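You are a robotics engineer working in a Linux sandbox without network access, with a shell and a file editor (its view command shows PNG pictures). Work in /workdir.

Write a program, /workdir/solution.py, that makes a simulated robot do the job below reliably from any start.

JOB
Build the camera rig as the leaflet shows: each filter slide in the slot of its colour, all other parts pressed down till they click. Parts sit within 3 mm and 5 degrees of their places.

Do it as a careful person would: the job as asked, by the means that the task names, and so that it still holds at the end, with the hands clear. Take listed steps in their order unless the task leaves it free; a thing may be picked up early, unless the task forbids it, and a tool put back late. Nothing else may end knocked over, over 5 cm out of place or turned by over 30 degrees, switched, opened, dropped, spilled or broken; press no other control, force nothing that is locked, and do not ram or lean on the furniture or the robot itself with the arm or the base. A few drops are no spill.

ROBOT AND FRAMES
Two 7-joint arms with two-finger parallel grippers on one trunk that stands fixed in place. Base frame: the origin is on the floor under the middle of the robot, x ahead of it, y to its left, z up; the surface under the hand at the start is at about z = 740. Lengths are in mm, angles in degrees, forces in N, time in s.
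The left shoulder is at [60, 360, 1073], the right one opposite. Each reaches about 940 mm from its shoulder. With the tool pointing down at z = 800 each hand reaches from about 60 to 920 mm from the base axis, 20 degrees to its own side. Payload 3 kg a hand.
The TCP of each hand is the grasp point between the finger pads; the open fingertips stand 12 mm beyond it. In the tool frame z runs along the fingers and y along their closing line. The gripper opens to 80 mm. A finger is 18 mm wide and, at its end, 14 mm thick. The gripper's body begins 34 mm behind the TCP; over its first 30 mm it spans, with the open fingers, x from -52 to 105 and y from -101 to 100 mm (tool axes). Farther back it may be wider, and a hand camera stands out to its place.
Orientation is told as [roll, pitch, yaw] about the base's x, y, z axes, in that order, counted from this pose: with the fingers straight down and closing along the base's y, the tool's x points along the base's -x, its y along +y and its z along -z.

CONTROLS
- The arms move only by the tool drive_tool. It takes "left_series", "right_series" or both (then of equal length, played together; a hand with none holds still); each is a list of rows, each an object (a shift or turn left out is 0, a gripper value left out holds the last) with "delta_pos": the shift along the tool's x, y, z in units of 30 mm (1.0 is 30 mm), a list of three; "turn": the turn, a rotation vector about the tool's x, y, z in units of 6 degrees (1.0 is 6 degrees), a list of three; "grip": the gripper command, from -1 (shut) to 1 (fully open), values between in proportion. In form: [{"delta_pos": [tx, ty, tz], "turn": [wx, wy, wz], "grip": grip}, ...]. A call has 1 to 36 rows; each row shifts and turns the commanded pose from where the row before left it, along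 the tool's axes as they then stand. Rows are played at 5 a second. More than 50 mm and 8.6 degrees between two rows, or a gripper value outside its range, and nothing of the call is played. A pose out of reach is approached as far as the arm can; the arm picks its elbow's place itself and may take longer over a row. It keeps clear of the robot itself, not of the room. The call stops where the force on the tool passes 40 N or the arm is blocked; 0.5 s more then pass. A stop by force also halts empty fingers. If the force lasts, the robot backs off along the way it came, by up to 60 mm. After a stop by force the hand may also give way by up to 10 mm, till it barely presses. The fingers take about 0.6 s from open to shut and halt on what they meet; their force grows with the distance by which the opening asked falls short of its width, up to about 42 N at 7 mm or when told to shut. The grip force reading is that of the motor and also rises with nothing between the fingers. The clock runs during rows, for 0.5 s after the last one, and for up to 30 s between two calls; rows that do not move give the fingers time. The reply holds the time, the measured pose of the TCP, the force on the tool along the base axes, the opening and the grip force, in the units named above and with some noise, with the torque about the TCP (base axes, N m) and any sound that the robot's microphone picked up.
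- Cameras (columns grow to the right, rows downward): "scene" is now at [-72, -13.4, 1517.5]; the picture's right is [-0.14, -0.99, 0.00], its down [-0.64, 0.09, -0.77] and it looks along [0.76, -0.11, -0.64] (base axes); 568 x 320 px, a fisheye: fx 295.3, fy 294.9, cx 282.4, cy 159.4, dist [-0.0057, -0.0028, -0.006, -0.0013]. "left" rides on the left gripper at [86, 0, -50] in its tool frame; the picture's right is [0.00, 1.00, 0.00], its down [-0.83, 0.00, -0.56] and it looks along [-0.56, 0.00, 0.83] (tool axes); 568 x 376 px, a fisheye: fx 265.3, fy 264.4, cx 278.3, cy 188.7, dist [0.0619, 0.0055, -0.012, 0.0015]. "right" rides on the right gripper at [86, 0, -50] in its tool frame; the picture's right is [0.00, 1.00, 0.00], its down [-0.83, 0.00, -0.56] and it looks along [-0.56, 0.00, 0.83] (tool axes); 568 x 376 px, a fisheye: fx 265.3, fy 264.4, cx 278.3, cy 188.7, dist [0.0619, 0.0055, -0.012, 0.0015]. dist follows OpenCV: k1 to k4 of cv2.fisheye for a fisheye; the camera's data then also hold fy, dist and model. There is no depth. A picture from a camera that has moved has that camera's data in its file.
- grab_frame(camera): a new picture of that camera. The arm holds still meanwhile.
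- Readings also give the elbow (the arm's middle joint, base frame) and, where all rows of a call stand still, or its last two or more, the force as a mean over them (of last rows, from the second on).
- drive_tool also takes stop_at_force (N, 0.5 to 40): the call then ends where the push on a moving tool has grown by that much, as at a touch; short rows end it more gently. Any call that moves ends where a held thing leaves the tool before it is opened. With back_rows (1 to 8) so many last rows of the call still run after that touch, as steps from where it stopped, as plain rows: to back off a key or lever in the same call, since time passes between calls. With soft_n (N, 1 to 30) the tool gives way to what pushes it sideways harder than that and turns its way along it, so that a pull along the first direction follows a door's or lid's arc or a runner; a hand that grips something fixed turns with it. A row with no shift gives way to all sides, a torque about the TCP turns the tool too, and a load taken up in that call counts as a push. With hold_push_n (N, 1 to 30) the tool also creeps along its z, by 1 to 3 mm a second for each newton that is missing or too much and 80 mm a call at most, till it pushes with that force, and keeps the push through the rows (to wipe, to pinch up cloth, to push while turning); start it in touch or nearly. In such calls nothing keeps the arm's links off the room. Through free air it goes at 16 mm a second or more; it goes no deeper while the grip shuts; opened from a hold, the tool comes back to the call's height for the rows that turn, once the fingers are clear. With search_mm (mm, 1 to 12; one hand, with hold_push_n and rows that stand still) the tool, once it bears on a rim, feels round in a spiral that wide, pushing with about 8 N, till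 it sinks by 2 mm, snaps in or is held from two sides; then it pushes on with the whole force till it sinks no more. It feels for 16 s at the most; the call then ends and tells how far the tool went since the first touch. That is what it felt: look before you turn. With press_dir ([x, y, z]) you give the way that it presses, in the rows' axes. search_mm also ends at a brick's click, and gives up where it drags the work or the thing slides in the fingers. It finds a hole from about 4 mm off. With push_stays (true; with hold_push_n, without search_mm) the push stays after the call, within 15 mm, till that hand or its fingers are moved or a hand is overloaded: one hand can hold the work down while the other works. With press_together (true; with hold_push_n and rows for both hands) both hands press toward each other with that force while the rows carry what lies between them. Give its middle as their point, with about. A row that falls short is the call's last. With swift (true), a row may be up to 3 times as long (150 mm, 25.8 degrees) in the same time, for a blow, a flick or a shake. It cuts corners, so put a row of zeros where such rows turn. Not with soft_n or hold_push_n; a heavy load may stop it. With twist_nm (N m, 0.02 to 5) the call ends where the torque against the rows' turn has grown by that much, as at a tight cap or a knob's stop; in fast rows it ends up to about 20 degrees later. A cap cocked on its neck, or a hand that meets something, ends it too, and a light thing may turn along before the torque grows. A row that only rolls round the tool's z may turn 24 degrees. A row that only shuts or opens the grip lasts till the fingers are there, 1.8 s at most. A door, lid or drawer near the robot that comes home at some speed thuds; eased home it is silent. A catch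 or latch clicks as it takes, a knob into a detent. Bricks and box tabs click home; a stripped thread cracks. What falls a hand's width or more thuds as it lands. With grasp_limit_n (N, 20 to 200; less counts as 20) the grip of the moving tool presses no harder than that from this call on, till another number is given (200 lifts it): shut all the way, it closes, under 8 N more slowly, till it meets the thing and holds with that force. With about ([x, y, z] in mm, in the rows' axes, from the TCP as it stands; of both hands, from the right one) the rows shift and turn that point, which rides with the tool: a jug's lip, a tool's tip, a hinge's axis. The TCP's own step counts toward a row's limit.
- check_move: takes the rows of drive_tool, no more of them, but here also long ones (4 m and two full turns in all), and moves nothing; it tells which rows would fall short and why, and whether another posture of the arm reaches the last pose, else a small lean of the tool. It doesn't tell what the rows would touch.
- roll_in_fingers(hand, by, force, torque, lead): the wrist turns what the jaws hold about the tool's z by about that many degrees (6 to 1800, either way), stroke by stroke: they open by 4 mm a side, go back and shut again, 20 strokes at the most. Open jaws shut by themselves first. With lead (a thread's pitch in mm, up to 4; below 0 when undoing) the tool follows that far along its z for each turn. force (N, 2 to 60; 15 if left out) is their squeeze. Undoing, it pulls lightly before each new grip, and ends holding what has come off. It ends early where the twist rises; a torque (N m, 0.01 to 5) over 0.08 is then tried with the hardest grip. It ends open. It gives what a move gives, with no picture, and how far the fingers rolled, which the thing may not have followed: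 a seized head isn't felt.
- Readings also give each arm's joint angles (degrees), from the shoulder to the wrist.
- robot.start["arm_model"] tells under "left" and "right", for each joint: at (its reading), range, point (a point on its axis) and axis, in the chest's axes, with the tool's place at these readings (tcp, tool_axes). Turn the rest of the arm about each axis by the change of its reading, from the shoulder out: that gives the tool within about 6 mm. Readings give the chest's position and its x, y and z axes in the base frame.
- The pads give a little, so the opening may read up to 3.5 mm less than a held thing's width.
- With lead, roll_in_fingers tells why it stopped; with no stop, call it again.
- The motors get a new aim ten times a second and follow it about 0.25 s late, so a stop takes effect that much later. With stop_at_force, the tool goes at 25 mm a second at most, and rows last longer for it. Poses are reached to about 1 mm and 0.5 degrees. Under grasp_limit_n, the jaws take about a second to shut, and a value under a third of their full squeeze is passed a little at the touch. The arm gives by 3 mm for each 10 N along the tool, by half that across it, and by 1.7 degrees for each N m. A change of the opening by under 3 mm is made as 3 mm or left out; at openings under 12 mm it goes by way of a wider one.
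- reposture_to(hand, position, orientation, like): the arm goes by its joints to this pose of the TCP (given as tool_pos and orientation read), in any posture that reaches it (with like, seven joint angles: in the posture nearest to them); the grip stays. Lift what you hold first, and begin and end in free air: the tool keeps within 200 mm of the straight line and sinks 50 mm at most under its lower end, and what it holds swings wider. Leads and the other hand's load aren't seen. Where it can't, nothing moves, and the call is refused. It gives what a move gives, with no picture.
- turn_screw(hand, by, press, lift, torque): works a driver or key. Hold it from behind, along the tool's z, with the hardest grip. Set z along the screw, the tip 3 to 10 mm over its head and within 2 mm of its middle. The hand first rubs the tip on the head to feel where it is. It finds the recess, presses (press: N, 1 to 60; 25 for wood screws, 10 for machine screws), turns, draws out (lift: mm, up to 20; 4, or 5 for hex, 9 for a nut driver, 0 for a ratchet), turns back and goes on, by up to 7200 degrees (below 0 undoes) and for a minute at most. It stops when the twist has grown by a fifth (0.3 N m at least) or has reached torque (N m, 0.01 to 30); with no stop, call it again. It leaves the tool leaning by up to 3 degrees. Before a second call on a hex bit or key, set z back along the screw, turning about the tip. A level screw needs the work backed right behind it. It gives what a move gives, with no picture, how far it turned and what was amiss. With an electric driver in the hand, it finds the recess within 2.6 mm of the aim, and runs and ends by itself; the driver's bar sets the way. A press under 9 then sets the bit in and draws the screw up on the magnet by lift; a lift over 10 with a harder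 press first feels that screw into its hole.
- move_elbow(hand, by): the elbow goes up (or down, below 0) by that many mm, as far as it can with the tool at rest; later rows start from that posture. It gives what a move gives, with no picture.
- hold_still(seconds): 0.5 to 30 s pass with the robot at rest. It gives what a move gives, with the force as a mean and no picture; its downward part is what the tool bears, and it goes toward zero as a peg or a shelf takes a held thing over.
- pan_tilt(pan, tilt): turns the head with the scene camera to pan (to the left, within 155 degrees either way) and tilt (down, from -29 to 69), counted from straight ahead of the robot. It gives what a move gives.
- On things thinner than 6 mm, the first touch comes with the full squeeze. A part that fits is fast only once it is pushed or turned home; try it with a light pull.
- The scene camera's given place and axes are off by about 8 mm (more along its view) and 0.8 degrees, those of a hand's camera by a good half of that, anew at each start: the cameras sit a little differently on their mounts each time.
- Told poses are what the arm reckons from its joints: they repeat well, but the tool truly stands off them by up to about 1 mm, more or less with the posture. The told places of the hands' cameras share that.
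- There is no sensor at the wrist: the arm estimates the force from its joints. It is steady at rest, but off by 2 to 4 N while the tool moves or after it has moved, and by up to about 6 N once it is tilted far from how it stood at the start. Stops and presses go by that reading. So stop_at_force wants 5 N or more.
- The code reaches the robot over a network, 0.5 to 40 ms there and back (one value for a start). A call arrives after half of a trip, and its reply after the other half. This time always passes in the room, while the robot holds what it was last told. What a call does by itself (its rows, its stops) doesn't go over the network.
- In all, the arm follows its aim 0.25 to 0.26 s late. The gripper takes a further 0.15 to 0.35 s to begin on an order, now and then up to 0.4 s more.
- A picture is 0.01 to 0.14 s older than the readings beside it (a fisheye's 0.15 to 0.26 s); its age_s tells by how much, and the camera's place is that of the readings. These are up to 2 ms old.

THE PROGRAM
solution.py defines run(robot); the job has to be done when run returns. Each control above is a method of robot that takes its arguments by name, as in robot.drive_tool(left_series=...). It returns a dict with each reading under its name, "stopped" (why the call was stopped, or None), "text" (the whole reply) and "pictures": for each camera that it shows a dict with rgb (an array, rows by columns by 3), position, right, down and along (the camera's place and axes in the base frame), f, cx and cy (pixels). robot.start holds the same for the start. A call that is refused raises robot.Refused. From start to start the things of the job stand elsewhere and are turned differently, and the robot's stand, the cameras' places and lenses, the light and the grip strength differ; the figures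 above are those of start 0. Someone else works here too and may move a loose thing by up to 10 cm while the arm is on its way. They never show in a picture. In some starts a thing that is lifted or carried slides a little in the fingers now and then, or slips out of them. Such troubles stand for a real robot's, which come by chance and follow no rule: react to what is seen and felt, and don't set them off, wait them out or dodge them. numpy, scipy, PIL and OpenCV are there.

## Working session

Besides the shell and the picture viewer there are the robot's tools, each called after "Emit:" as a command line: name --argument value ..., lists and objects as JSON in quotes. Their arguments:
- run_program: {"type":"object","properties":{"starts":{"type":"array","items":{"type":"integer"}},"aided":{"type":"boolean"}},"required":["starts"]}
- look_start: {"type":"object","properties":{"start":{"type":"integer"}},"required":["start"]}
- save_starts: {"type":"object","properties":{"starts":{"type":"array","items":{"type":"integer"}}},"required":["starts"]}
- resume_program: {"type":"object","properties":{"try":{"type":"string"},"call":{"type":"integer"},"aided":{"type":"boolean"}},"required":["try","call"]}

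Start 0 reads:
clock: 0.0
left_tool_pos: [574.7, 179.7, 1011.9]
left_orientation: [0.0, 0.0, 0.0]
left_contact_force: [0.0, 0.0, 0.0]
left_torque: [0.0, 0.0, 0.0]
left_grip_width: 80.0
left_grasp_force: 0.1
left_joint angles: [13.4, 3.4, 6.1, 123.6, -0.5, 53.0, 19.7]
left_elbow: [156.0, 327.9, 1384.0]
right_tool_pos: [598.7, -256.0, 1041.0]
right_orientation: [0.0, 0.0, 0.0]
right_contact_force: [0.0, 0.0, 0.0]
right_torque: [0.0, 0.0, 0.0]
right_grip_width: 80.0
right_grasp_force: 0.1
right_joint angles: [6.2, 1.9, 4.7, 120.8, -0.1, 57.2, 11.0]
right_elbow: [150.9, -342.9, 1386.0]
chest position: [0.1, 0.3, 1073.0]
chest axes: [[1.0, 0.0004, 0.0], [-0.0004, 1.0, 0.0], [0.0, 0.0, 1.0]]
head pan, tilt: [-8.3, 40.0]
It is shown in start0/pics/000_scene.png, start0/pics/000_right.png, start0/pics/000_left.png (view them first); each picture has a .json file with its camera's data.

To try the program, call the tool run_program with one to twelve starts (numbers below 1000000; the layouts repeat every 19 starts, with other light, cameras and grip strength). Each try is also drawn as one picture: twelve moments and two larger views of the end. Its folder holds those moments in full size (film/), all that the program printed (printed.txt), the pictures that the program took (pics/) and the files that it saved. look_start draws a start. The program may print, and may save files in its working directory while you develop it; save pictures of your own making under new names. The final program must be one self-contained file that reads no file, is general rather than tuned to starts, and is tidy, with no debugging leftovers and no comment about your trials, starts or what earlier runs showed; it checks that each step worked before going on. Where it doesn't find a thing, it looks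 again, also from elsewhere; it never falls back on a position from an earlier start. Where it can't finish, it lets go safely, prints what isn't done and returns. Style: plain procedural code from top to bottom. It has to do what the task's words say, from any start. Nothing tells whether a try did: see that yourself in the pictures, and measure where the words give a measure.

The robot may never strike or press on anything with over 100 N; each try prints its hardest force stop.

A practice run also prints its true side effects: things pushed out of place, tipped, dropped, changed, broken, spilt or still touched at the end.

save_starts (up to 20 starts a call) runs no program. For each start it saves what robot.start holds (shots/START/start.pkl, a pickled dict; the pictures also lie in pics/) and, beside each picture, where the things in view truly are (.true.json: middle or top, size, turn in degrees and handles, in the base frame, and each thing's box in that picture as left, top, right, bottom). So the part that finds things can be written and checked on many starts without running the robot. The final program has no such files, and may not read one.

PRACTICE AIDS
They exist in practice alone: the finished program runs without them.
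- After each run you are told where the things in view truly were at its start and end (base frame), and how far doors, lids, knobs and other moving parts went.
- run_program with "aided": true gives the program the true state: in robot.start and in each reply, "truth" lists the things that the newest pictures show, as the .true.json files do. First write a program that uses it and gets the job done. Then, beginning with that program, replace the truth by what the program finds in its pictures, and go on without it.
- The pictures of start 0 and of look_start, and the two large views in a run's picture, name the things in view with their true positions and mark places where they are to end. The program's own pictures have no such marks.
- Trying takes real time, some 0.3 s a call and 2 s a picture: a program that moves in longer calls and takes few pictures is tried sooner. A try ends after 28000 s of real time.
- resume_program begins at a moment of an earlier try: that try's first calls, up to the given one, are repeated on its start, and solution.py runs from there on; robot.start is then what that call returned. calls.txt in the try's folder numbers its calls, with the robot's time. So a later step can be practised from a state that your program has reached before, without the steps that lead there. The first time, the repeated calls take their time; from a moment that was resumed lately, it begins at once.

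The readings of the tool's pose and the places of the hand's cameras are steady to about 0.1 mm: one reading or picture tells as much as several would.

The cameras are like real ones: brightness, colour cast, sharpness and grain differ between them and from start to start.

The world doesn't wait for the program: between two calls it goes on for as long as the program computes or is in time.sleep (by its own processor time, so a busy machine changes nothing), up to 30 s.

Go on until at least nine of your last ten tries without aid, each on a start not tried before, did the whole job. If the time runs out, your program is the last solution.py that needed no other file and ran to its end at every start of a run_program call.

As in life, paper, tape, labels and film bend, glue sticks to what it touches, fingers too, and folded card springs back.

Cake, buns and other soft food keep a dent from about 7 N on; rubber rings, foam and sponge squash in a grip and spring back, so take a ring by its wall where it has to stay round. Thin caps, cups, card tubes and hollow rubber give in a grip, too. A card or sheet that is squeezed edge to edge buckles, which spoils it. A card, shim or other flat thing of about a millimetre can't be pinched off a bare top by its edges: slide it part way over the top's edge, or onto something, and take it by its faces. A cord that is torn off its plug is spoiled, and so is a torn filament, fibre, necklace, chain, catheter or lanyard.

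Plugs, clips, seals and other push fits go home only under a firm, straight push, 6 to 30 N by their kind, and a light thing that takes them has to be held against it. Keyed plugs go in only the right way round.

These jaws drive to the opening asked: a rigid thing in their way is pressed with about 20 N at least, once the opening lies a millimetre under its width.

```bash
cd /workdir; ls -laR . | head -50; for f in start0/pics/*.json; do echo $f; cat $f; echo; done; nproc; free -g; python3 -c "import cv2, scipy, numpy; print(cv2.__version__, scipy.__version__, numpy.__version__)"
```

```text
.:
total 16
drwxr-xr-x  4 agent agent 4096 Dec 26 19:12 .
drwxr-xr-x 22 root  root  4096 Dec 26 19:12 ..
drwxr-xr-x  2 agent agent 4096 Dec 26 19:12 pics
drwxr-xr-x  3 agent agent 4096 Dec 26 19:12 start0

./pics:
total 8
drwxr-xr-x 2 agent agent 4096 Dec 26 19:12 .
drwxr-xr-x 4 agent agent 4096 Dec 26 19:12 ..

./start0:
total 12
drwxr-xr-x 3 agent agent 4096 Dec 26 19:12 .
drwxr-xr-x 4 agent agent 4096 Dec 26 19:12 ..
drwxr-xr-x 2 agent agent 4096 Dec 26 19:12 pics

./start0/pics:
total 816
drwxr-xr-x 2 agent agent   4096 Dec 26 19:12 .
drwxr-xr-x 3 agent agent   4096 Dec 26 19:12 ..
-rw-r--r-- 1 agent agent    268 Jan  1  1970 000_left.json
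-rw-r--r-- 1 agent agent 266620 Jan  1  1970 000_left.png
-rw-r--r-- 1 agent agent    269 Jan  1  1970 000_right.json
-rw-r--r-- 1 agent agent 298419 Jan  1  1970 000_right.png
-rw-r--r-- 1 agent agent    275 Jan  1  1970 000_scene.json
-rw-r--r-- 1 agent agent 242280 Jan  1  1970 000_scene.png
start0/pics/000_left.json
{"position": [487.6, 179.2, 1062.2], "right": [0.0006, 1.0, 0.0022], "down": [0.8274, -0.0017, 0.5616], "along": [0.5616, 0.0015, -0.8274], "f": 265.3, "cx": 278.3, "cy": 188.7, "fy": 264.4, "dist": [0.0619, 0.0055, -0.012, 0.0015], "model": "fisheye", "age_s": 0.165}
start0/pics/000_right.json
{"position": [512.6, -255.0, 1091.5], "right": [0.0001, 1.0, 0.0022], "down": [0.8275, -0.0013, 0.5614], "along": [0.5614, 0.0017, -0.8275], "f": 265.3, "cx": 278.3, "cy": 188.7, "fy": 264.4, "dist": [0.0619, 0.0055, -0.012, 0.0015], "model": "fisheye", "age_s": 0.202}
start0/pics/000_scene.json
{"position": [-72.0, -13.4, 1517.5], "right": [-0.1438, -0.9896, 0.0], "down": [-0.6367, 0.0925, -0.7656], "along": [0.7576, -0.1101, -0.6433], "f": 295.3, "cx": 282.4, "cy": 159.4, "fy": 294.9, "dist": [-0.0057, -0.0028, -0.006, -0.0013], "model": "fisheye", "age_s": 0.179}
2
               total        used        free      shared  buff/cache   available
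Mem:               3           0           3           0           0           3
Swap:              0           0           0
4.12.0 1.16.1 2.3.5
```

View /workdir/start0/pics/000_scene.png

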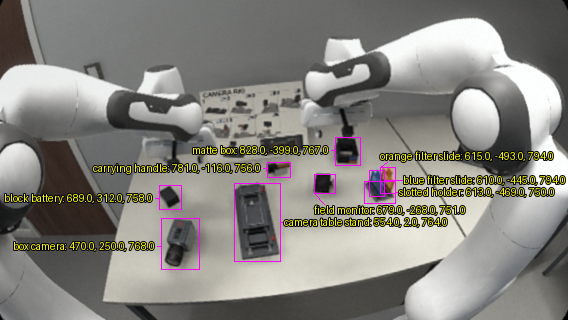

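View /workdir/start0/pics/000_right.png

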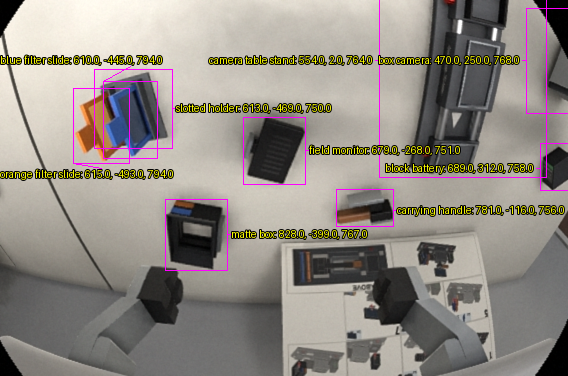

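View /workdir/start0/pics/000_left.png

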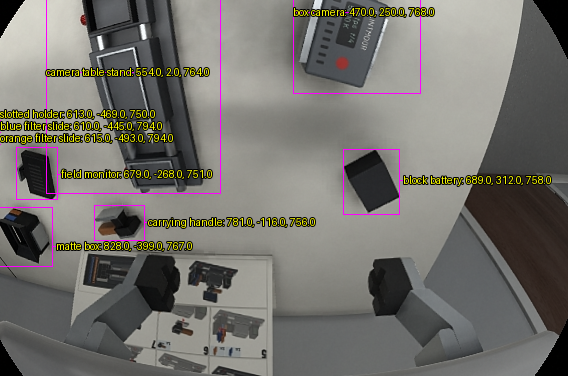

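Emit:
save_starts --starts '[0,1,2,3,4,5,6,7,8,9,10,11,12,13,14,15,16,17,18]'

```text
shots/0: start.pkl, pics/000_scene.true.json, pics/000_right.true.json, pics/000_left.true.json
shots/1: start.pkl, pics/000_scene.true.json, pics/000_right.true.json, pics/000_left.true.json
shots/2: start.pkl, pics/000_scene.true.json, pics/000_right.true.json, pics/000_left.true.json
shots/3: start.pkl, pics/000_scene.true.json, pics/000_right.true.json, pics/000_left.true.json
shots/4: start.pkl, pics/000_scene.true.json, pics/000_right.true.json, pics/000_left.true.json
shots/5: start.pkl, pics/000_scene.true.json, pics/000_right.true.json, pics/000_left.true.json
shots/6: start.pkl, pics/000_scene.true.json, pics/000_right.true.json, pics/000_left.true.json
shots/7: start.pkl, pics/000_scene.true.json, pics/000_right.true.json, pics/000_left.true.json
shots/8: start.pkl, pics/000_scene.true.json, pics/000_right.true.json, pics/000_left.true.json
shots/9: start.pkl, pics/000_scene.true.json, pics/000_right.true.json, pics/000_left.true.json
shots/10: start.pkl, pics/000_scene.true.json, pics/000_right.true.json, pics/000_left.true.json
shots/11: start.pkl, pics/000_scene.true.json, pics/000_right.true.json, pics/000_left.true.json
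shots/12: start.pkl, pics/000_scene.true.json, pics/000_right.true.json, pics/000_left.true.json
shots/13: start.pkl, pics/000_scene.true.json, pics/000_right.true.json, pics/000_left.true.json
shots/14: start.pkl, pics/000_scene.true.json, pics/000_right.true.json, pics/000_left.true.json
shots/15: start.pkl, pics/000_scene.true.json, pics/000_right.true.json, pics/000_left.true.json
shots/16: start.pkl, pics/000_scene.true.json, pics/000_right.true.json, pics/000_left.true.json
shots/17: start.pkl, pics/000_scene.true.json, pics/000_right.true.json, pics/000_left.true.json
shots/18: start.pkl, pics/000_scene.true.json, pics/000_right.true.json, pics/000_left.true.json
```

Emit:
look_start --start 1

```text
clock: 0.0
left_tool_pos: [499.2, 250.7, 1032.1]
left_orientation: [0.0, 0.0, 0.0]
left_contact_force: [0.0, 0.0, 0.0]
left_torque: [0.0, 0.0, 0.0]
left_grip_width: 79.9
left_grasp_force: 0.1
left_joint angles: [6.3, -13.7, 7.5, 139.8, 2.2, 53.8, 12.3]
left_elbow: [63.2, 349.0, 1398.9]
right_tool_pos: [495.4, -208.7, 1024.6]
right_orientation: [0.0, 0.0, 0.1]
right_contact_force: [0.0, 0.0, 0.0]
right_torque: [0.0, 0.0, 0.0]
right_grip_width: 79.9
right_grasp_force: 0.1
right_joint angles: [12.2, -11.6, 6.8, 138.9, 1.7, 52.7, 17.8]
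right_elbow: [74.1, -347.2, 1399.0]
chest position: [-0.1, 0.2, 1072.9]
chest axes: [[1.0, 0.0004, 0.0], [-0.0004, 1.0, 0.0], [0.0, 0.0, 1.0]]
head pan, tilt: [-4.3, 50.5]
pictures: runs/002_start1/pics/000_scene.png, runs/002_start1/pics/000_right.png, runs/002_start1/pics/000_left.png
```

```bash
cd /workdir; ls -R shots/0 runs; for f in shots/0/pics/*.true.json; do echo $f; cat $f; echo; done; python3 -c "
import pickle
d=pickle.load(open('shots/0/start.pkl','rb'))
for k,v in d.items():
    if k=='pictures':
        for c,p in v.items(): print(c,{kk:(vv if kk!='rgb' else vv.shape) for kk,vv in p.items()})
    else: print(k,repr(v))
"; pip list 2>/dev/null
```

```text
runs:
002_start1

runs/002_start1:
pics

runs/002_start1/pics:
000_left.json
000_left.png
000_right.json
000_right.png
000_scene.json
000_scene.png

shots/0:
pics
start.pkl

shots/0/pics:
000_left.json
000_left.png
000_left.true.json
000_right.json
000_right.png
000_right.true.json
000_scene.json
000_scene.png
000_scene.true.json
shots/0/pics/000_left.true.json
{"time_s": 0.0, "things": [{"name": "camera table stand", "centre": [554.0, 2.0, 764.0], "size": [300.0, 116.0, 49.0], "yaw": 3.0, "tilt": 0, "foot_top_z": [740.0, 789.0], "box": [46, -50, 220, 193]}, {"name": "orange filter slide", "centre": [615.0, -493.0, 794.0], "size": [6.0, 80.0, 98.0], "yaw": -83.0, "tilt": 0, "foot_top_z": [745.0, 843.0], "box": [-43, 142, -25, 182]}, {"name": "blue filter slide", "centre": [610.0, -445.0, 794.0], "size": [6.0, 80.0, 98.0], "yaw": -83.0, "tilt": 0, "foot_top_z": [745.0, 843.0], "box": [-43, 127, -15, 182]}, {"name": "box camera", "centre": [470.0, 250.0, 768.0], "size": [150.0, 56.0, 77.0], "yaw": 168.0, "tilt": 90, "foot_top_z": [740.0, 796.0], "box": [293, -71, 420, 93]}, {"name": "block battery", "centre":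 [689.0, 312.0, 758.0], "size": [36.0, 52.0, 70.0], "yaw": -146.0, "tilt": 90, "foot_top_z": [740.0, 776.0], "box": [343, 149, 399, 214]}, {"name": "matte box", "centre": [828.0, -399.0, 767.0], "size": [55.0, 116.0, 89.0], "yaw": 79.0, "tilt": 90, "foot_top_z": [740.0, 795.0], "box": [-4, 207, 52, 266]}, {"name": "carrying handle", "centre": [781.0, -116.0, 756.0], "size": [94.0, 34.0, 49.0], "yaw": 106.0, "tilt": 90, "foot_top_z": [735.0, 777.0], "box": [94, 205, 144, 240]}, {"name": "field monitor", "centre": [679.0, -268.0, 751.0], "size": [92.0, 26.0, 71.0], "yaw": 161.0, "tilt": 94, "foot_top_z": [735.0, 766.0], "box": [16, 147, 57, 199]}, {"name": "slotted holder", "centre": [613.0, -469.0, 750.0], "size": [84.0, 100.0, 21.0], "yaw": -83.0, "tilt": 0, "foot_top_z": [740.0, 761.0], "box": [-43, 116, -3, 172]}]}
shots/0/pics/000_right.true.json
{"time_s": 0.0, "things": [{"name": "camera table stand", "centre": [554.0, 2.0, 764.0], "size": [300.0, 116.0, 49.0], "yaw": 3.0, "tilt": 0, "foot_top_z": [740.0, 789.0], "box": [379, -56, 546, 177]}, {"name": "orange filter slide", "centre": [615.0, -493.0, 794.0], "size": [6.0, 80.0, 98.0], "yaw": -83.0, "tilt": 0, "foot_top_z": [745.0, 843.0], "box": [73, 88, 129, 163]}, {"name": "blue filter slide", "centre": [610.0, -445.0, 794.0], "size": [6.0, 80.0, 98.0], "yaw": -83.0, "tilt": 0, "foot_top_z": [745.0, 843.0], "box": [103, 81, 157, 158]}, {"name": "box camera", "centre": [470.0, 250.0, 768.0], "size": [150.0, 56.0, 77.0], "yaw": 168.0, "tilt": 90, "foot_top_z": [740.0, 796.0], "box": [526, 8, 594, 113]}, {"name": "block battery", "centre": [689.0, 312.0, 758.0], "size": [36.0, 52.0, 70.0], "yaw": -146.0, "tilt": 90, "foot_top_z": [740.0, 776.0], "box": [540, 143, 571, 190]}, {"name": "matte box", "centre": [828.0, -399.0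, 767.0], "size": [55.0, 116.0, 89.0], "yaw": 79.0, "tilt": 90, "foot_top_z": [740.0, 795.0], "box": [165, 199, 227, 270]}, {"name": "carrying handle", "centre": [781.0, -116.0, 756.0], "size": [94.0, 34.0, 49.0], "yaw": 106.0, "tilt": 90, "foot_top_z": [735.0, 777.0], "box": [336, 189, 393, 226]}, {"name": "field monitor", "centre": [679.0, -268.0, 751.0], "size": [92.0, 26.0, 71.0], "yaw": 161.0, "tilt": 94, "foot_top_z": [735.0, 766.0], "box": [243, 117, 305, 184]}, {"name": "slotted holder", "centre": [613.0, -469.0, 750.0], "size": [84.0, 100.0, 21.0], "yaw": -83.0, "tilt": 0, "foot_top_z": [740.0, 761.0], "box": [94, 69, 172, 148]}]}
shots/0/pics/000_scene.true.json
{"time_s": 0.0, "things": [{"name": "camera table stand", "centre": [554.0, 2.0, 764.0], "size": [300.0, 116.0, 49.0], "yaw": 3.0, "tilt": 0, "foot_top_z": [740.0, 789.0], "box": [234, 183, 280, 261]}, {"name": "orange filter slide", "centre": [615.0, -493.0, 794.0], "size": [6.0, 80.0, 98.0], "yaw": -83.0, "tilt": 0, "foot_top_z": [745.0, 843.0], "box": [380, 167, 395, 193]}, {"name": "blue filter slide", "centre": [610.0, -445.0, 794.0], "size": [6.0, 80.0, 98.0], "yaw": -83.0, "tilt": 0, "foot_top_z": [745.0, 843.0], "box": [369, 170, 384, 196]}, {"name": "box camera", "centre": [470.0, 250.0, 768.0], "size": [150.0, 56.0, 77.0], "yaw": 168.0, "tilt": 90, "foot_top_z": [740.0, 796.0], "box": [161, 218, 199, 269]}, {"name": "block battery", "centre": [689.0, 312.0, 758.0], "size": [36.0, 52.0, 70.0], "yaw": -146.0, "tilt": 90, "foot_top_z": [740.0, 776.0], "box": [159, 185, 181, 209]}, {"name": "matte box", "centre": [828.0, -399.0, 767.0], "size": [55.0, 116.0, 89.0], "yaw": 79.0, "tilt": 90, "foot_top_z": [740.0, 795.0], "box": [335, 137, 360, 165]}, {"name": "carrying handle", "centre": [781.0, -116.0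, 756.0], "size": [94.0, 34.0, 49.0], "yaw": 106.0, "tilt": 90, "foot_top_z": [735.0, 777.0], "box": [267, 162, 290, 177]}, {"name": "field monitor", "centre": [679.0, -268.0, 751.0], "size": [92.0, 26.0, 71.0], "yaw": 161.0, "tilt": 94, "foot_top_z": [735.0, 766.0], "box": [314, 174, 335, 193]}, {"name": "slotted holder", "centre": [613.0, -469.0, 750.0], "size": [84.0, 100.0, 21.0], "yaw": -83.0, "tilt": 0, "foot_top_z": [740.0, 761.0], "box": [364, 181, 395, 203]}]}
stopped None
text 'clock: 0.0\nleft_tool_pos: [574.7, 179.7, 1011.9]\nleft_orientation: [0.0, 0.0, 0.0]\nleft_contact_force: [0.0, 0.0, 0.0]\nleft_torque: [0.0, 0.0, 0.0]\nleft_grip_width: 80.0\nleft_grasp_force: 0.1\nleft_joint angles: [13.4, 3.4, 6.1, 123.6, -0.5, 53.0, 19.7]\nleft_elbow: [156.0, 327.9, 1384.0]\nright_tool_pos: [598.7, -256.0, 1041.0]\nright_orientation: [0.0, 0.0, 0.0]\nright_contact_force: [0.0, 0.0, 0.0]\nright_torque: [0.0, 0.0, 0.0]\nright_grip_width: 80.0\nright_grasp_force: 0.1\nright_joint angles: [6.2, 1.9, 4.7, 120.8, -0.1, 57.2, 11.0]\nright_elbow: [150.9, -342.9, 1386.0]\nchest position: [0.1, 0.3, 1073.0]\nchest axes: [[1.0, 0.0004, 0.0], [-0.0004, 1.0, 0.0], [0.0, 0.0, 1.0]]\nhead pan, tilt: [-8.3, 40.0]'
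clock 0.0
left_tool_pos [574.7, 179.7, 1011.9]
left_orientation [0.0, 0.0, 0.0]
left_contact_force [0.0, 0.0, 0.0]
left_torque [0.0, 0.0, 0.0]
left_grip_width 80.0
left_grasp_force 0.1
left_joint angles [13.4, 3.4, 6.1, 123.6, -0.5, 53.0, 19.7]
left_elbow [156.0, 327.9, 1384.0]
right_tool_pos [598.7, -256.0, 1041.0]
right_orientation [0.0, 0.0, 0.0]
right_contact_force [0.0, 0.0, 0.0]
right_torque [0.0, 0.0, 0.0]
right_grip_width 80.0
right_grasp_force 0.1
right_joint angles [6.2, 1.9, 4.7, 120.8, -0.1, 57.2, 11.0]
right_elbow [150.9, -342.9, 1386.0]
chest position [0.1, 0.3, 1073.0]
chest axes [[1.0, 0.0004, 0.0], [-0.0004, 1.0, 0.0], [0.0, 0.0, 1.0]]
head pan, tilt [-8.3, 40.0]
scene {'position': array([ -72. ,  -13.4, 1517.5]), 'right': array([-0.1438, -0.9896,  0.    ]), 'down': array([-0.6367,  0.0925, -0.7656]), 'along': array([ 0.7576, -0.1101, -0.6433]), 'f': 295.3, 'cx': 282.4, 'cy': 159.4, 'fy': 294.9, 'dist': array([-0.0057, -0.0028, -0.006 , -0.0013]), 'model': 'fisheye', 'age_s': 0.179, 'rgb': (320, 568, 3)}
right {'position': array([ 512.6, -255. , 1091.5]), 'right': array([1.0e-04, 1.0e+00, 2.2e-03]), 'down': array([ 0.8275, -0.0013,  0.5614]), 'along': array([ 0.5614,  0.0017, -0.8275]), 'f': 265.3, 'cx': 278.3, 'cy': 188.7, 'fy': 264.4, 'dist': array([ 0.0619,  0.0055, -0.012 ,  0.0015]), 'model': 'fisheye', 'age_s': 0.202, 'rgb': (376, 568, 3)}
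left {'position': array([ 487.6,  179.2, 1062.2]), 'right': array([6.0e-04, 1.0e+00, 2.2e-03]), 'down': array([ 0.8274, -0.0017,  0.5616]), 'along': array([ 0.5616,  0.0015, -0.8274]), 'f': 265.3, 'cx': 278.3, 'cy': 188.7, 'fy': 264.4, 'dist': array([ 0.0619,  0.0055, -0.012 ,  0.0015]), 'model': 'fisheye', 'age_s': 0.165, 'rgb': (376, 568, 3)}
arm_model {'left': {'at': [13.36, 3.39, 6.06, 123.57, -0.5, 53.04, 19.67], 'range': [[-164.0, 164.0], [-99.0, 99.0], [-164.0, 164.0], [6.0, 174.0], [-164.0, 164.0], [-33.0, 179.0], [-209.0, 119.0]], 'point': [[60.0, 360.0, 0.0], [60.0, 360.0, 0.0], [78.2, 355.7, 315.4], [155.8, 328.3, 310.6], [491.7, 208.8, 145.8], [491.7, 208.8, 145.8], [574.6, 179.2, 38.8]], 'axis': [[0.0, 0.0, -1.0], [0.2311, 0.9729, 0.0], [-0.0575, 0.0137, -0.9983], [0.3324, 0.9431, -0.0062], [-0.7526, 0.2692, 0.601], [0.3373, 0.9414, 0.0007], [-0.0006, -0.0006, 1.0]], 'slides': [False, False, False, False, False, False, False], 'tcp': [574.7, 179.3, -61.2], 'tool_axes': [[-1.0, 0.0007, -0.0006], [0.0007, 1.0, 0.0006], [0.0006, 0.0006, -1.0]]}, 'right': {'at': [6.23, 1.9, 4.7, 120.85, -0.13, 57.24, 11.03], 'range': [[-164.0, 164.0], [-99.0, 99.0], [-164.0, 164.0], [6.0, 174.0], [-164.0, 164.0], [-33.0, 179.0], [-209.0, 119.0]], 'point': [[60.0, -360.0, 0.0], [60.0, -360.0, 0.0], [70.4, -358.9, 315.8], [151.4, -343.2, 313.1], [512.2, -273.2, 174.8], [512.2, -273.2, 174.8], [598.6, -256.3, 67.9]], 'axis': [[0.0, 0.0, 1.0], [-0.1085, 0.9941, 0.0], [0.0329, 0.0036, 0.9995], [-0.1896, 0.9819, 0.0027], [0.8256, 0.1609, -0.5408], [-0.1908, 0.9816, 0.0008], [0.0001, 0.0009, -1.0]], 'slides': [False, False, False, False, False, False, False], 'tcp': [598.7, -256.2, -32.1], 'tool_axes': [[-1.0, 0.0005, -0.0001], [0.0005, 1.0, 0.0009], [0.0001, 0.0009, -1.0]]}}
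```

View /workdir/runs/002_start1/pics/000_scene.png

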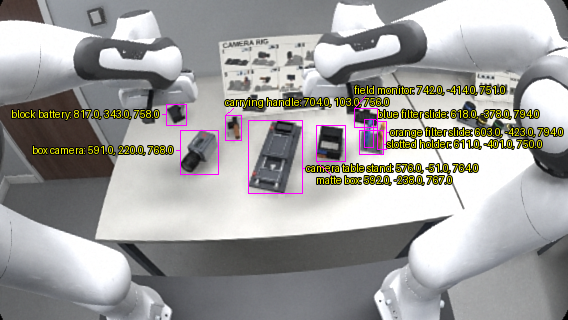

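```bash
cd /workdir; mkdir -p dev; cat > dev/tab.py <<'E'
import json,glob,pickle
import numpy as np, cv2
for s in range(19):
    T={}
    for c in ['scene','left','right']:
        for t in json.load(open(f'shots/{s}/pics/000_{c}.true.json'))['things']:
            T[t['name']]=t
    d=pickle.load(open(f'shots/{s}/start.pkl','rb'))
    print('---',s,d['left_tool_pos'],d['right_tool_pos'],d['head pan, tilt'],d['chest position'])
    for n in sorted(T):
        t=T[n]; print('   %-22s'%n,t['centre'],t['size'],t['yaw'],t['tilt'],t['foot_top_z'],{k:v for k,v in t.items() if k not in('name','centre','size','yaw','tilt','foot_top_z','box')} or '')
ims=[pickle.load(open(f'shots/{s}/start.pkl','rb'))['pictures']['scene']['rgb'] for s in range(19)]
ims.append(ims[0]*0)
for k in range(2):
    sub=ims[k*10:k*10+10]
    sub+= [ims[-1]]*2
    M=np.vstack([np.hstack(sub[i*3:i*3+3]) for i in range(4)])
    cv2.imwrite(f'dev/m{k}.png',M[:,:,::-1])
E
python3 dev/tab.py; pip list 2>/dev/null; which gcc g++ cc clang
```

```text
--- 0 [574.7, 179.7, 1011.9] [598.7, -256.0, 1041.0] [-8.3, 40.0] [0.1, 0.3, 1073.0]
   block battery          [689.0, 312.0, 758.0] [36.0, 52.0, 70.0] -146.0 90 [740.0, 776.0] 
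   blue filter slide      [610.0, -445.0, 794.0] [6.0, 80.0, 98.0] -83.0 0 [745.0, 843.0] 
   box camera             [470.0, 250.0, 768.0] [150.0, 56.0, 77.0] 168.0 90 [740.0, 796.0] 
   camera table stand     [554.0, 2.0, 764.0] [300.0, 116.0, 49.0] 3.0 0 [740.0, 789.0] 
   carrying handle        [781.0, -116.0, 756.0] [94.0, 34.0, 49.0] 106.0 90 [735.0, 777.0] 
   field monitor          [679.0, -268.0, 751.0] [92.0, 26.0, 71.0] 161.0 94 [735.0, 766.0] 
   matte box              [828.0, -399.0, 767.0] [55.0, 116.0, 89.0] 79.0 90 [740.0, 795.0] 
   orange filter slide    [615.0, -493.0, 794.0] [6.0, 80.0, 98.0] -83.0 0 [745.0, 843.0] 
   slotted holder         [613.0, -469.0, 750.0] [84.0, 100.0, 21.0] -83.0 0 [740.0, 761.0] 
--- 1 [499.2, 250.7, 1032.1] [495.4, -208.7, 1024.6] [-4.3, 50.5] [-0.1, 0.2, 1072.9]
   block battery          [817.0, 343.0, 758.0] [36.0, 52.0, 70.0] 33.0 90 [740.0, 776.0] 
   blue filter slide      [618.0, -378.0, 794.0] [6.0, 80.0, 98.0] -108.0 0 [745.0, 843.0] 
   box camera             [591.0, 220.0, 768.0] [150.0, 56.0, 77.0] 153.0 90 [740.0, 796.0] 
   camera table stand     [576.0, -51.0, 764.0] [300.0, 116.0, 49.0] 162.0 0 [740.0, 789.0] 
   carrying handle        [704.0, 103.0, 756.0] [94.0, 34.0, 49.0] 9.0 90 [735.0, 777.0] 
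   field monitor          [742.0, -414.0, 751.0] [92.0, 26.0, 71.0] -109.0 94 [735.0, 766.0] 
   matte box              [592.0, -238.0, 767.0] [55.0, 116.0, 89.0] -107.0 90 [740.0, 795.0] 
   orange filter slide    [603.0, -423.0, 794.0] [6.0, 80.0, 98.0] -108.0 0 [745.0, 843.0] 
   slotted holder         [611.0, -401.0, 750.0] [84.0, 100.0, 21.0] -108.0 0 [740.0, 761.0] 
--- 2 [512.8, 124.0, 1097.1] [511.8, -237.0, 1068.5] [-9.9, 50.9] [0.1, -0.1, 1072.9]
   block battery          [827.0, 175.0, 758.0] [36.0, 52.0, 70.0] -25.0 90 [740.0, 776.0] 
   blue filter slide      [570.0, -382.0, 794.0] [6.0, 80.0, 98.0] -83.0 0 [745.0, 843.0] 
   box camera             [468.0, 176.0, 768.0] [150.0, 56.0, 77.0] 13.0 90 [740.0, 796.0] 
   camera table stand     [545.0, -84.0, 764.0] [300.0, 116.0, 49.0] 86.0 0 [740.0, 789.0] 
   carrying handle        [599.0, 190.0, 756.0] [94.0, 34.0, 49.0] -85.0 90 [735.0, 777.0] 
   field monitor          [815.0, -447.0, 751.0] [92.0, 26.0, 71.0] -10.0 94 [735.0, 766.0] 
   matte box              [729.0, -127.0, 767.0] [55.0, 116.0, 89.0] 112.0 90 [740.0, 795.0] 
   orange filter slide    [575.0, -430.0, 794.0] [6.0, 80.0, 98.0] -83.0 0 [745.0, 843.0] 
   slotted holder         [572.0, -406.0, 750.0] [84.0, 100.0, 21.0] -83.0 0 [740.0, 761.0] 
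--- 3 [559.0, 358.8, 1034.8] [647.2, -211.5, 999.3] [-8.2, 50.5] [-0.0, 0.1, 1072.7]
   block battery          [687.0, 386.0, 758.0] [36.0, 52.0, 70.0] 48.0 90 [740.0, 776.0] 
   blue filter slide      [568.0, -381.0, 794.0] [6.0, 80.0, 98.0] -59.0 0 [745.0, 843.0] 
   box camera             [523.0, 316.0, 768.0] [150.0, 56.0, 77.0] 54.0 90 [740.0, 796.0] 
   camera table stand     [606.0, 27.0, 764.0] [300.0, 116.0, 49.0] 42.0 0 [740.0, 789.0] 
   carrying handle        [675.0, 233.0, 756.0] [94.0, 34.0, 49.0] -154.0 90 [735.0, 777.0] 
   field monitor          [651.0, -179.0, 751.0] [92.0, 26.0, 71.0] 5.0 94 [735.0, 766.0] 
   leaflet                [917.0, -25.0, 873.0] [420.0, 193.0, 265.0] -91.0 0 [740.0, 1005.0] 
   matte box              [475.0, -269.0, 767.0] [55.0, 116.0, 89.0] -78.0 90 [740.0, 795.0] 
   orange filter slide    [592.0, -422.0, 794.0] [6.0, 80.0, 98.0] -59.0 0 [745.0, 843.0] 
   slotted holder         [580.0, -402.0, 750.0] [84.0, 100.0, 21.0] -59.0 0 [740.0, 761.0] 
--- 4 [407.3, 54.1, 1089.0] [524.0, -290.9, 1090.3] [-18.3, 57.3] [-0.0, 0.0, 1073.0]
   block battery          [781.0, 312.0, 758.0] [36.0, 52.0, 70.0] -42.0 90 [740.0, 776.0] 
   blue filter slide      [612.0, -501.0, 794.0] [6.0, 80.0, 98.0] -77.0 0 [745.0, 843.0] 
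   box camera             [630.0, 153.0, 768.0] [150.0, 56.0, 77.0] -155.0 90 [740.0, 796.0] 
   camera table stand     [616.0, -196.0, 764.0] [300.0, 116.0, 49.0] -171.0 0 [740.0, 789.0] 
   carrying handle        [638.0, -18.0, 756.0] [94.0, 34.0, 49.0] 43.0 90 [735.0, 777.0] 
   field monitor          [882.0, -314.0, 751.0] [92.0, 26.0, 71.0] -100.0 94 [735.0, 766.0] 
   matte box              [557.0, -365.0, 767.0] [55.0, 116.0, 89.0] -135.0 90 [740.0, 795.0] 
   orange filter slide    [623.0, -547.0, 794.0] [6.0, 80.0, 98.0] -77.0 0 [745.0, 843.0] 
   slotted holder         [618.0, -524.0, 750.0] [84.0, 100.0, 21.0] -77.0 0 [740.0, 761.0] 
--- 5 [544.8, 185.4, 995.0] [466.4, -248.2, 1044.6] [-24.0, 65.0] [0.1, -0.0, 1073.0]
   block battery          [588.0, 142.0, 758.0] [36.0, 52.0, 70.0] 41.0 90 [740.0, 776.0] 
   blue filter slide      [621.0, -471.0, 794.0] [6.0, 80.0, 98.0] -100.0 0 [745.0, 843.0] 
   box camera             [625.0, 269.0, 768.0] [150.0, 56.0, 77.0] -162.0 90 [740.0, 796.0] 
   camera table stand     [545.0, -57.0, 764.0] [300.0, 116.0, 49.0] 174.0 0 [740.0, 789.0] 
   carrying handle        [719.0, 137.0, 756.0] [94.0, 34.0, 49.0] -17.0 90 [735.0, 777.0] 
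   field monitor          [730.0, -292.0, 751.0] [92.0, 26.0, 71.0] -135.0 94 [735.0, 766.0] 
   matte box              [461.0, -341.0, 784.0] [55.0, 116.0, 89.0] -72.0 0 [740.0, 829.0] 
   orange filter slide    [613.0, -518.0, 794.0] [6.0, 80.0, 98.0] -100.0 0 [745.0, 843.0] 
   slotted holder         [617.0, -495.0, 750.0] [84.0, 100.0, 21.0] -100.0 0 [740.0, 761.0] 
--- 6 [441.3, 332.2, 1045.5] [552.5, -129.6, 1070.1] [16.7, 48.7] [0.1, -0.1, 1073.0]
   block battery          [619.0, 511.0, 758.0] [36.0, 52.0, 70.0] 101.0 90 [740.0, 776.0] 
   blue filter slide      [655.0, -316.0, 794.0] [6.0, 80.0, 98.0] -66.0 0 [745.0, 843.0] 
   box camera             [740.0, 145.0, 768.0] [150.0, 56.0, 77.0] 92.0 90 [740.0, 796.0] 
   camera table stand     [522.0, 258.0, 764.0] [300.0, 116.0, 49.0] -137.0 0 [740.0, 789.0] 
   carrying handle        [720.0, -45.0, 756.0] [94.0, 34.0, 49.0] -139.0 90 [735.0, 777.0] 
   field monitor          [725.0, -191.0, 751.0] [92.0, 26.0, 71.0] 92.0 94 [735.0, 766.0] 
   matte box              [566.0, -46.0, 767.0] [55.0, 116.0, 89.0] 56.0 90 [740.0, 795.0] 
   orange filter slide    [675.0, -360.0, 794.0] [6.0, 80.0, 98.0] -66.0 0 [745.0, 843.0] 
   slotted holder         [665.0, -338.0, 750.0] [84.0, 100.0, 21.0] -66.0 0 [740.0, 761.0] 
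--- 7 [581.8, 205.2, 1043.3] [530.9, -262.9, 1065.4] [7.8, 41.1] [0.1, 0.0, 1073.0]
   block battery          [761.0, 213.0, 758.0] [36.0, 52.0, 70.0] 171.0 90 [740.0, 776.0] 
   blue filter slide      [673.0, -363.0, 794.0] [6.0, 80.0, 98.0] -85.0 0 [745.0, 843.0] 
   box camera             [560.0, 290.0, 768.0] [150.0, 56.0, 77.0] -135.0 90 [740.0, 796.0] 
   camera table stand     [531.0, -11.0, 764.0] [300.0, 116.0, 49.0] 127.0 0 [740.0, 789.0] 
   carrying handle        [759.0, 60.0, 756.0] [94.0, 34.0, 49.0] -104.0 90 [735.0, 777.0] 
   field monitor          [783.0, -187.0, 751.0] [92.0, 26.0, 71.0] 147.0 94 [735.0, 766.0] 
   matte box              [653.0, -241.0, 767.0] [55.0, 116.0, 89.0] -104.0 90 [740.0, 795.0] 
   orange filter slide    [677.0, -411.0, 794.0] [6.0, 80.0, 98.0] -85.0 0 [745.0, 843.0] 
   slotted holder         [675.0, -387.0, 750.0] [84.0, 100.0, 21.0] -85.0 0 [740.0, 761.0] 
--- 8 [515.1, 107.4, 1009.6] [455.5, -249.6, 1061.7] [-11.3, 47.8] [-0.0, 0.2, 1073.1]
   block battery          [458.0, 2.0, 758.0] [36.0, 52.0, 70.0] -17.0 90 [740.0, 776.0] 
   blue filter slide      [520.0, -488.0, 794.0] [6.0, 80.0, 98.0] -65.0 0 [745.0, 843.0] 
   box camera             [489.0, 312.0, 768.0] [150.0, 56.0, 77.0] -15.0 90 [740.0, 796.0] 
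   camera table stand     [632.0, -9.0, 764.0] [300.0, 116.0, 49.0] -91.0 0 [740.0, 789.0] 
   carrying handle        [758.0, -83.0, 756.0] [94.0, 34.0, 49.0] 48.0 90 [735.0, 777.0] 
   field monitor          [812.0, -415.0, 751.0] [92.0, 26.0, 71.0] 67.0 94 [735.0, 766.0] 
   matte box              [569.0, -315.0, 767.0] [55.0, 116.0, 89.0] 45.0 90 [740.0, 795.0] 
   orange filter slide    [540.0, -532.0, 794.0] [6.0, 80.0, 98.0] -65.0 0 [745.0, 843.0] 
   slotted holder         [530.0, -510.0, 750.0] [84.0, 100.0, 21.0] -65.0 0 [740.0, 761.0] 
--- 9 [547.1, 221.2, 998.2] [384.7, -626.1, 993.9] [-5.4, 37.9] [-0.1, 0.1, 1072.9]
   block battery          [676.0, 344.0, 758.0] [36.0, 52.0, 70.0] -112.0 90 [740.0, 776.0] 
   blue filter slide      [766.0, -371.0, 794.0] [6.0, 80.0, 98.0] -56.0 0 [745.0, 843.0] 
   box camera             [505.0, 235.0, 768.0] [150.0, 56.0, 77.0] 88.0 90 [740.0, 796.0] 
   camera table stand     [624.0, -23.0, 764.0] [300.0, 116.0, 49.0] 117.0 0 [740.0, 789.0] 
   carrying handle        [937.0, 316.0, 756.0] [94.0, 34.0, 49.0] -115.0 90 [735.0, 777.0] 
   field monitor          [761.0, -264.0, 751.0] [92.0, 26.0, 71.0] -179.0 94 [735.0, 766.0] 
   matte box              [471.0, -313.0, 767.0] [55.0, 116.0, 89.0] -170.0 90 [740.0, 795.0] 
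   orange filter slide    [792.0, -411.0, 794.0] [6.0, 80.0, 98.0] -56.0 0 [745.0, 843.0] 
--- 10 [662.9, 168.1, 1039.1] [588.7, -337.4, 1073.4] [3.3, 37.7] [0.1, -0.0, 1072.9]
   block battery          [827.0, 65.0, 758.0] [36.0, 52.0, 70.0] -2.0 90 [740.0, 776.0] 
   blue filter slide      [618.0, -550.0, 794.0] [6.0, 80.0, 98.0] -98.0 0 [745.0, 843.0] 
   box camera             [722.0, 177.0, 768.0] [150.0, 56.0, 77.0] 3.0 90 [740.0, 796.0] 
   camera table stand     [523.0, -61.0, 764.0] [300.0, 116.0, 49.0] 159.0 0 [740.0, 789.0] 
   carrying handle        [811.0, 293.0, 756.0] [94.0, 34.0, 49.0] 115.0 90 [735.0, 777.0] 
   field monitor          [570.0, -283.0, 751.0] [92.0, 26.0, 71.0] 39.0 94 [735.0, 766.0] 
   leaflet                [820.0, -215.0, 873.0] [420.0, 193.0, 265.0] -92.0 0 [740.0, 1005.0] 
   matte box              [397.0, -421.0, 767.0] [55.0, 116.0, 89.0] -90.0 90 [740.0, 795.0] 
   orange filter slide    [612.0, -598.0, 794.0] [6.0, 80.0, 98.0] -98.0 0 [745.0, 843.0] 
   slotted holder         [615.0, -574.0, 750.0] [84.0, 100.0, 21.0] -98.0 0 [740.0, 761.0] 
--- 11 [460.9, 234.1, 1074.2] [601.8, -274.9, 1011.0] [7.1, 43.4] [0.1, 0.1, 1072.8]
   block battery          [431.0, 98.0, 758.0] [36.0, 52.0, 70.0] 131.0 90 [740.0, 776.0] 
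   blue filter slide      [743.0, -348.0, 794.0] [6.0, 80.0, 98.0] -88.0 0 [745.0, 843.0] 
   box camera             [530.0, 373.0, 768.0] [150.0, 56.0, 77.0] 165.0 90 [740.0, 796.0] 
   camera table stand     [643.0, -8.0, 764.0] [300.0, 116.0, 49.0] -39.0 0 [740.0, 789.0] 
   carrying handle        [682.0, 268.0, 756.0] [94.0, 34.0, 49.0] 45.0 90 [735.0, 777.0] 
   field monitor          [516.0, -518.0, 751.0] [92.0, 26.0, 71.0] -100.0 94 [735.0, 766.0] 
   matte box              [456.0, -266.0, 767.0] [55.0, 116.0, 89.0] -56.0 90 [740.0, 795.0] 
   orange filter slide    [745.0, -396.0, 794.0] [6.0, 80.0, 98.0] -88.0 0 [745.0, 843.0] 
   slotted holder         [744.0, -372.0, 750.0] [84.0, 100.0, 21.0] -88.0 0 [740.0, 761.0] 
--- 12 [590.1, 198.1, 1091.2] [522.0, -202.4, 1069.2] [4.4, 51.5] [0.1, -0.1, 1073.0]
   block battery          [834.0, 295.0, 758.0] [36.0, 52.0, 70.0] 66.0 90 [740.0, 776.0] 
   blue filter slide      [550.0, -392.0, 794.0] [6.0, 80.0, 98.0] -78.0 0 [745.0, 843.0] 
   box camera             [604.0, 155.0, 768.0] [150.0, 56.0, 77.0] 91.0 90 [740.0, 796.0] 
   camera table stand     [529.0, -86.0, 764.0] [300.0, 116.0, 49.0] -45.0 0 [740.0, 789.0] 
   carrying handle        [462.0, 256.0, 756.0] [94.0, 34.0, 49.0] -96.0 90 [735.0, 777.0] 
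   field monitor          [692.0, -433.0, 751.0] [92.0, 26.0, 71.0] -3.0 94 [735.0, 766.0] 
   leaflet                [843.0, 5.0, 873.0] [420.0, 193.0, 265.0] -90.0 0 [740.0, 1005.0] 
   matte box              [574.0, -293.0, 784.0] [55.0, 116.0, 89.0] -109.0 0 [740.0, 829.0] 
   orange filter slide    [559.0, -439.0, 794.0] [6.0, 80.0, 98.0] -78.0 0 [745.0, 843.0] 
   slotted holder         [554.0, -415.0, 750.0] [84.0, 100.0, 21.0] -78.0 0 [740.0, 761.0] 
--- 13 [609.6, 248.1, 1072.2] [583.4, -176.6, 1001.0] [19.6, 58.8] [-0.1, -0.0, 1073.1]
   block battery          [685.0, 232.0, 758.0] [36.0, 52.0, 70.0] 23.0 90 [740.0, 776.0] 
   blue filter slide      [636.0, -265.0, 794.0] [6.0, 80.0, 98.0] -87.0 0 [745.0, 843.0] 
   box camera             [562.0, 426.0, 768.0] [150.0, 56.0, 77.0] 53.0 90 [740.0, 796.0] 
   camera table stand     [667.0, -49.0, 764.0] [300.0, 116.0, 49.0] -124.0 0 [740.0, 789.0] 
   carrying handle        [839.0, 270.0, 756.0] [94.0, 34.0, 49.0] -24.0 90 [735.0, 777.0] 
   field monitor          [869.0, -93.0, 751.0] [92.0, 26.0, 71.0] -64.0 94 [735.0, 766.0] 
   matte box              [953.0, -269.0, 767.0] [55.0, 116.0, 89.0] 12.0 90 [740.0, 795.0] 
   orange filter slide    [638.0, -313.0, 794.0] [6.0, 80.0, 98.0] -87.0 0 [745.0, 843.0] 
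   slotted holder         [637.0, -289.0, 750.0] [84.0, 100.0, 21.0] -87.0 0 [740.0, 761.0] 
--- 14 [541.6, 375.5, 990.0] [658.2, -178.8, 1031.2] [-9.0, 30.3] [0.0, -0.1, 1073.1]
   block battery          [828.0, 393.0, 758.0] [36.0, 52.0, 70.0] -24.0 90 [740.0, 776.0] 
   blue filter slide      [600.0, -391.0, 794.0] [6.0, 80.0, 98.0] -118.0 0 [745.0, 843.0] 
   box camera             [670.0, 464.0, 768.0] [150.0, 56.0, 77.0] 74.0 90 [740.0, 796.0] 
   camera table stand     [594.0, 128.0, 764.0] [300.0, 116.0, 49.0] -170.0 0 [740.0, 789.0] 
   carrying handle        [494.0, 336.0, 756.0] [94.0, 34.0, 49.0] -100.0 90 [735.0, 777.0] 
   field monitor          [763.0, -98.0, 751.0] [92.0, 26.0, 71.0] -23.0 94 [735.0, 766.0] 
   leaflet                [942.0, -25.0, 873.0] [420.0, 193.0, 265.0] -88.0 0 [740.0, 1005.0] 
   matte box              [597.0, -116.0, 767.0] [55.0, 116.0, 89.0] -126.0 90 [740.0, 795.0] 
   orange filter slide    [578.0, -434.0, 794.0] [6.0, 80.0, 98.0] -118.0 0 [745.0, 843.0] 
   slotted holder         [589.0, -413.0, 750.0] [84.0, 100.0, 21.0] -118.0 0 [740.0, 761.0] 
--- 15 [666.2, 179.0, 1065.0] [498.4, -335.1, 1044.4] [-23.6, 45.5] [0.1, -0.0, 1072.9]
   block battery          [699.0, 258.0, 758.0] [36.0, 52.0, 70.0] 37.0 90 [740.0, 776.0] 
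   blue filter slide      [625.0, -459.0, 794.0] [6.0, 80.0, 98.0] -73.0 0 [745.0, 843.0] 
   box camera             [555.0, 146.0, 768.0] [150.0, 56.0, 77.0] -11.0 90 [740.0, 796.0] 
   camera table stand     [521.0, -174.0, 764.0] [300.0, 116.0, 49.0] 40.0 0 [740.0, 789.0] 
   carrying handle        [738.0, 102.0, 756.0] [94.0, 34.0, 49.0] -73.0 90 [735.0, 777.0] 
   field monitor          [734.0, -94.0, 751.0] [92.0, 26.0, 71.0] 141.0 94 [735.0, 766.0] 
   matte box              [736.0, -306.0, 767.0] [55.0, 116.0, 89.0] 1.0 90 [740.0, 795.0] 
   orange filter slide    [639.0, -505.0, 794.0] [6.0, 80.0, 98.0] -73.0 0 [745.0, 843.0] 
   slotted holder         [632.0, -482.0, 750.0] [84.0, 100.0, 21.0] -73.0 0 [740.0, 761.0] 
--- 16 [620.6, 297.8, 1019.4] [600.1, -185.4, 1051.1] [3.8, 48.1] [0.1, -0.0, 1072.9]
   block battery          [671.0, 486.0, 758.0] [36.0, 52.0, 70.0] -138.0 90 [740.0, 776.0] 
   blue filter slide      [655.0, -343.0, 794.0] [6.0, 80.0, 98.0] -108.0 0 [745.0, 843.0] 
   box camera             [483.0, 283.0, 768.0] [150.0, 56.0, 77.0] -162.0 90 [740.0, 796.0] 
   camera table stand     [517.0, -2.0, 764.0] [300.0, 116.0, 49.0] -153.0 0 [740.0, 789.0] 
   carrying handle        [803.0, 100.0, 756.0] [94.0, 34.0, 49.0] -13.0 90 [735.0, 777.0] 
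   field monitor          [737.0, -29.0, 751.0] [92.0, 26.0, 71.0] -91.0 94 [735.0, 766.0] 
   matte box              [587.0, -210.0, 767.0] [55.0, 116.0, 89.0] -155.0 90 [740.0, 795.0] 
   orange filter slide    [639.0, -389.0, 794.0] [6.0, 80.0, 98.0] -108.0 0 [745.0, 843.0] 
   slotted holder         [647.0, -366.0, 750.0] [84.0, 100.0, 21.0] -108.0 0 [740.0, 761.0] 
--- 17 [626.7, 260.4, 1059.2] [507.2, -189.2, 999.8] [-12.5, 42.0] [-0.1, 0.1, 1072.8]
   block battery          [499.0, 143.0, 758.0] [36.0, 52.0, 70.0] 78.0 90 [740.0, 776.0] 
   blue filter slide      [662.0, -520.0, 794.0] [6.0, 80.0, 98.0] -71.0 0 [745.0, 843.0] 
   box camera             [739.0, 143.0, 768.0] [150.0, 56.0, 77.0] 84.0 90 [740.0, 796.0] 
   camera table stand     [535.0, -40.0, 764.0] [300.0, 116.0, 49.0] 8.0 0 [740.0, 789.0] 
   carrying handle        [615.0, 345.0, 756.0] [94.0, 34.0, 49.0] -47.0 90 [735.0, 777.0] 
   field monitor          [658.0, -417.0, 751.0] [92.0, 26.0, 71.0] -102.0 94 [735.0, 766.0] 
   leaflet                [924.0, -150.0, 873.0] [420.0, 193.0, 265.0] -90.0 0 [740.0, 1005.0] 
   matte box              [673.0, -280.0, 767.0] [55.0, 116.0, 89.0] 116.0 90 [740.0, 795.0] 
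   orange filter slide    [678.0, -565.0, 794.0] [6.0, 80.0, 98.0] -71.0 0 [745.0, 843.0] 
--- 18 [509.2, 210.2, 1065.0] [603.6, -320.8, 996.9] [-2.7, 52.3] [-0.1, 0.1, 1073.0]
   block battery          [814.0, 337.0, 758.0] [36.0, 52.0, 70.0] -8.0 90 [740.0, 776.0] 
   blue filter slide      [537.0, -421.0, 794.0] [6.0, 80.0, 98.0] -78.0 0 [745.0, 843.0] 
   box camera             [655.0, 264.0, 768.0] [150.0, 56.0, 77.0] 169.0 90 [740.0, 796.0] 
   camera table stand     [633.0, 44.0, 764.0] [300.0, 116.0, 49.0] -16.0 0 [740.0, 789.0] 
   carrying handle        [699.0, -138.0, 756.0] [94.0, 34.0, 49.0] 120.0 90 [735.0, 777.0] 
   field monitor          [684.0, -283.0, 751.0] [92.0, 26.0, 71.0] -145.0 94 [735.0, 766.0] 
   leaflet                [924.0, -55.0, 873.0] [420.0, 193.0, 265.0] -92.0 0 [740.0, 1005.0] 
   matte box              [526.0, -267.0, 767.0] [55.0, 116.0, 89.0] 98.0 90 [740.0, 795.0] 
   orange filter slide    [547.0, -468.0, 794.0] [6.0, 80.0, 98.0] -78.0 0 [745.0, 843.0] 
   slotted holder         [542.0, -445.0, 750.0] [84.0, 100.0, 21.0] -78.0 0 [740.0, 761.0] which: no gcc in (/usr/local/sbin:/usr/local/bin:/usr/sbin:/usr/bin:/sbin:/bin)
which: no g++ in (/usr/local/sbin:/usr/local/bin:/usr/sbin:/usr/bin:/sbin:/bin)
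which: no cc in (/usr/local/sbin:/usr/local/bin:/usr/sbin:/usr/bin:/sbin:/bin)
which: no clang in (/usr/local/sbin:/usr/local/bin:/usr/sbin:/usr/bin:/sbin:/bin)
```

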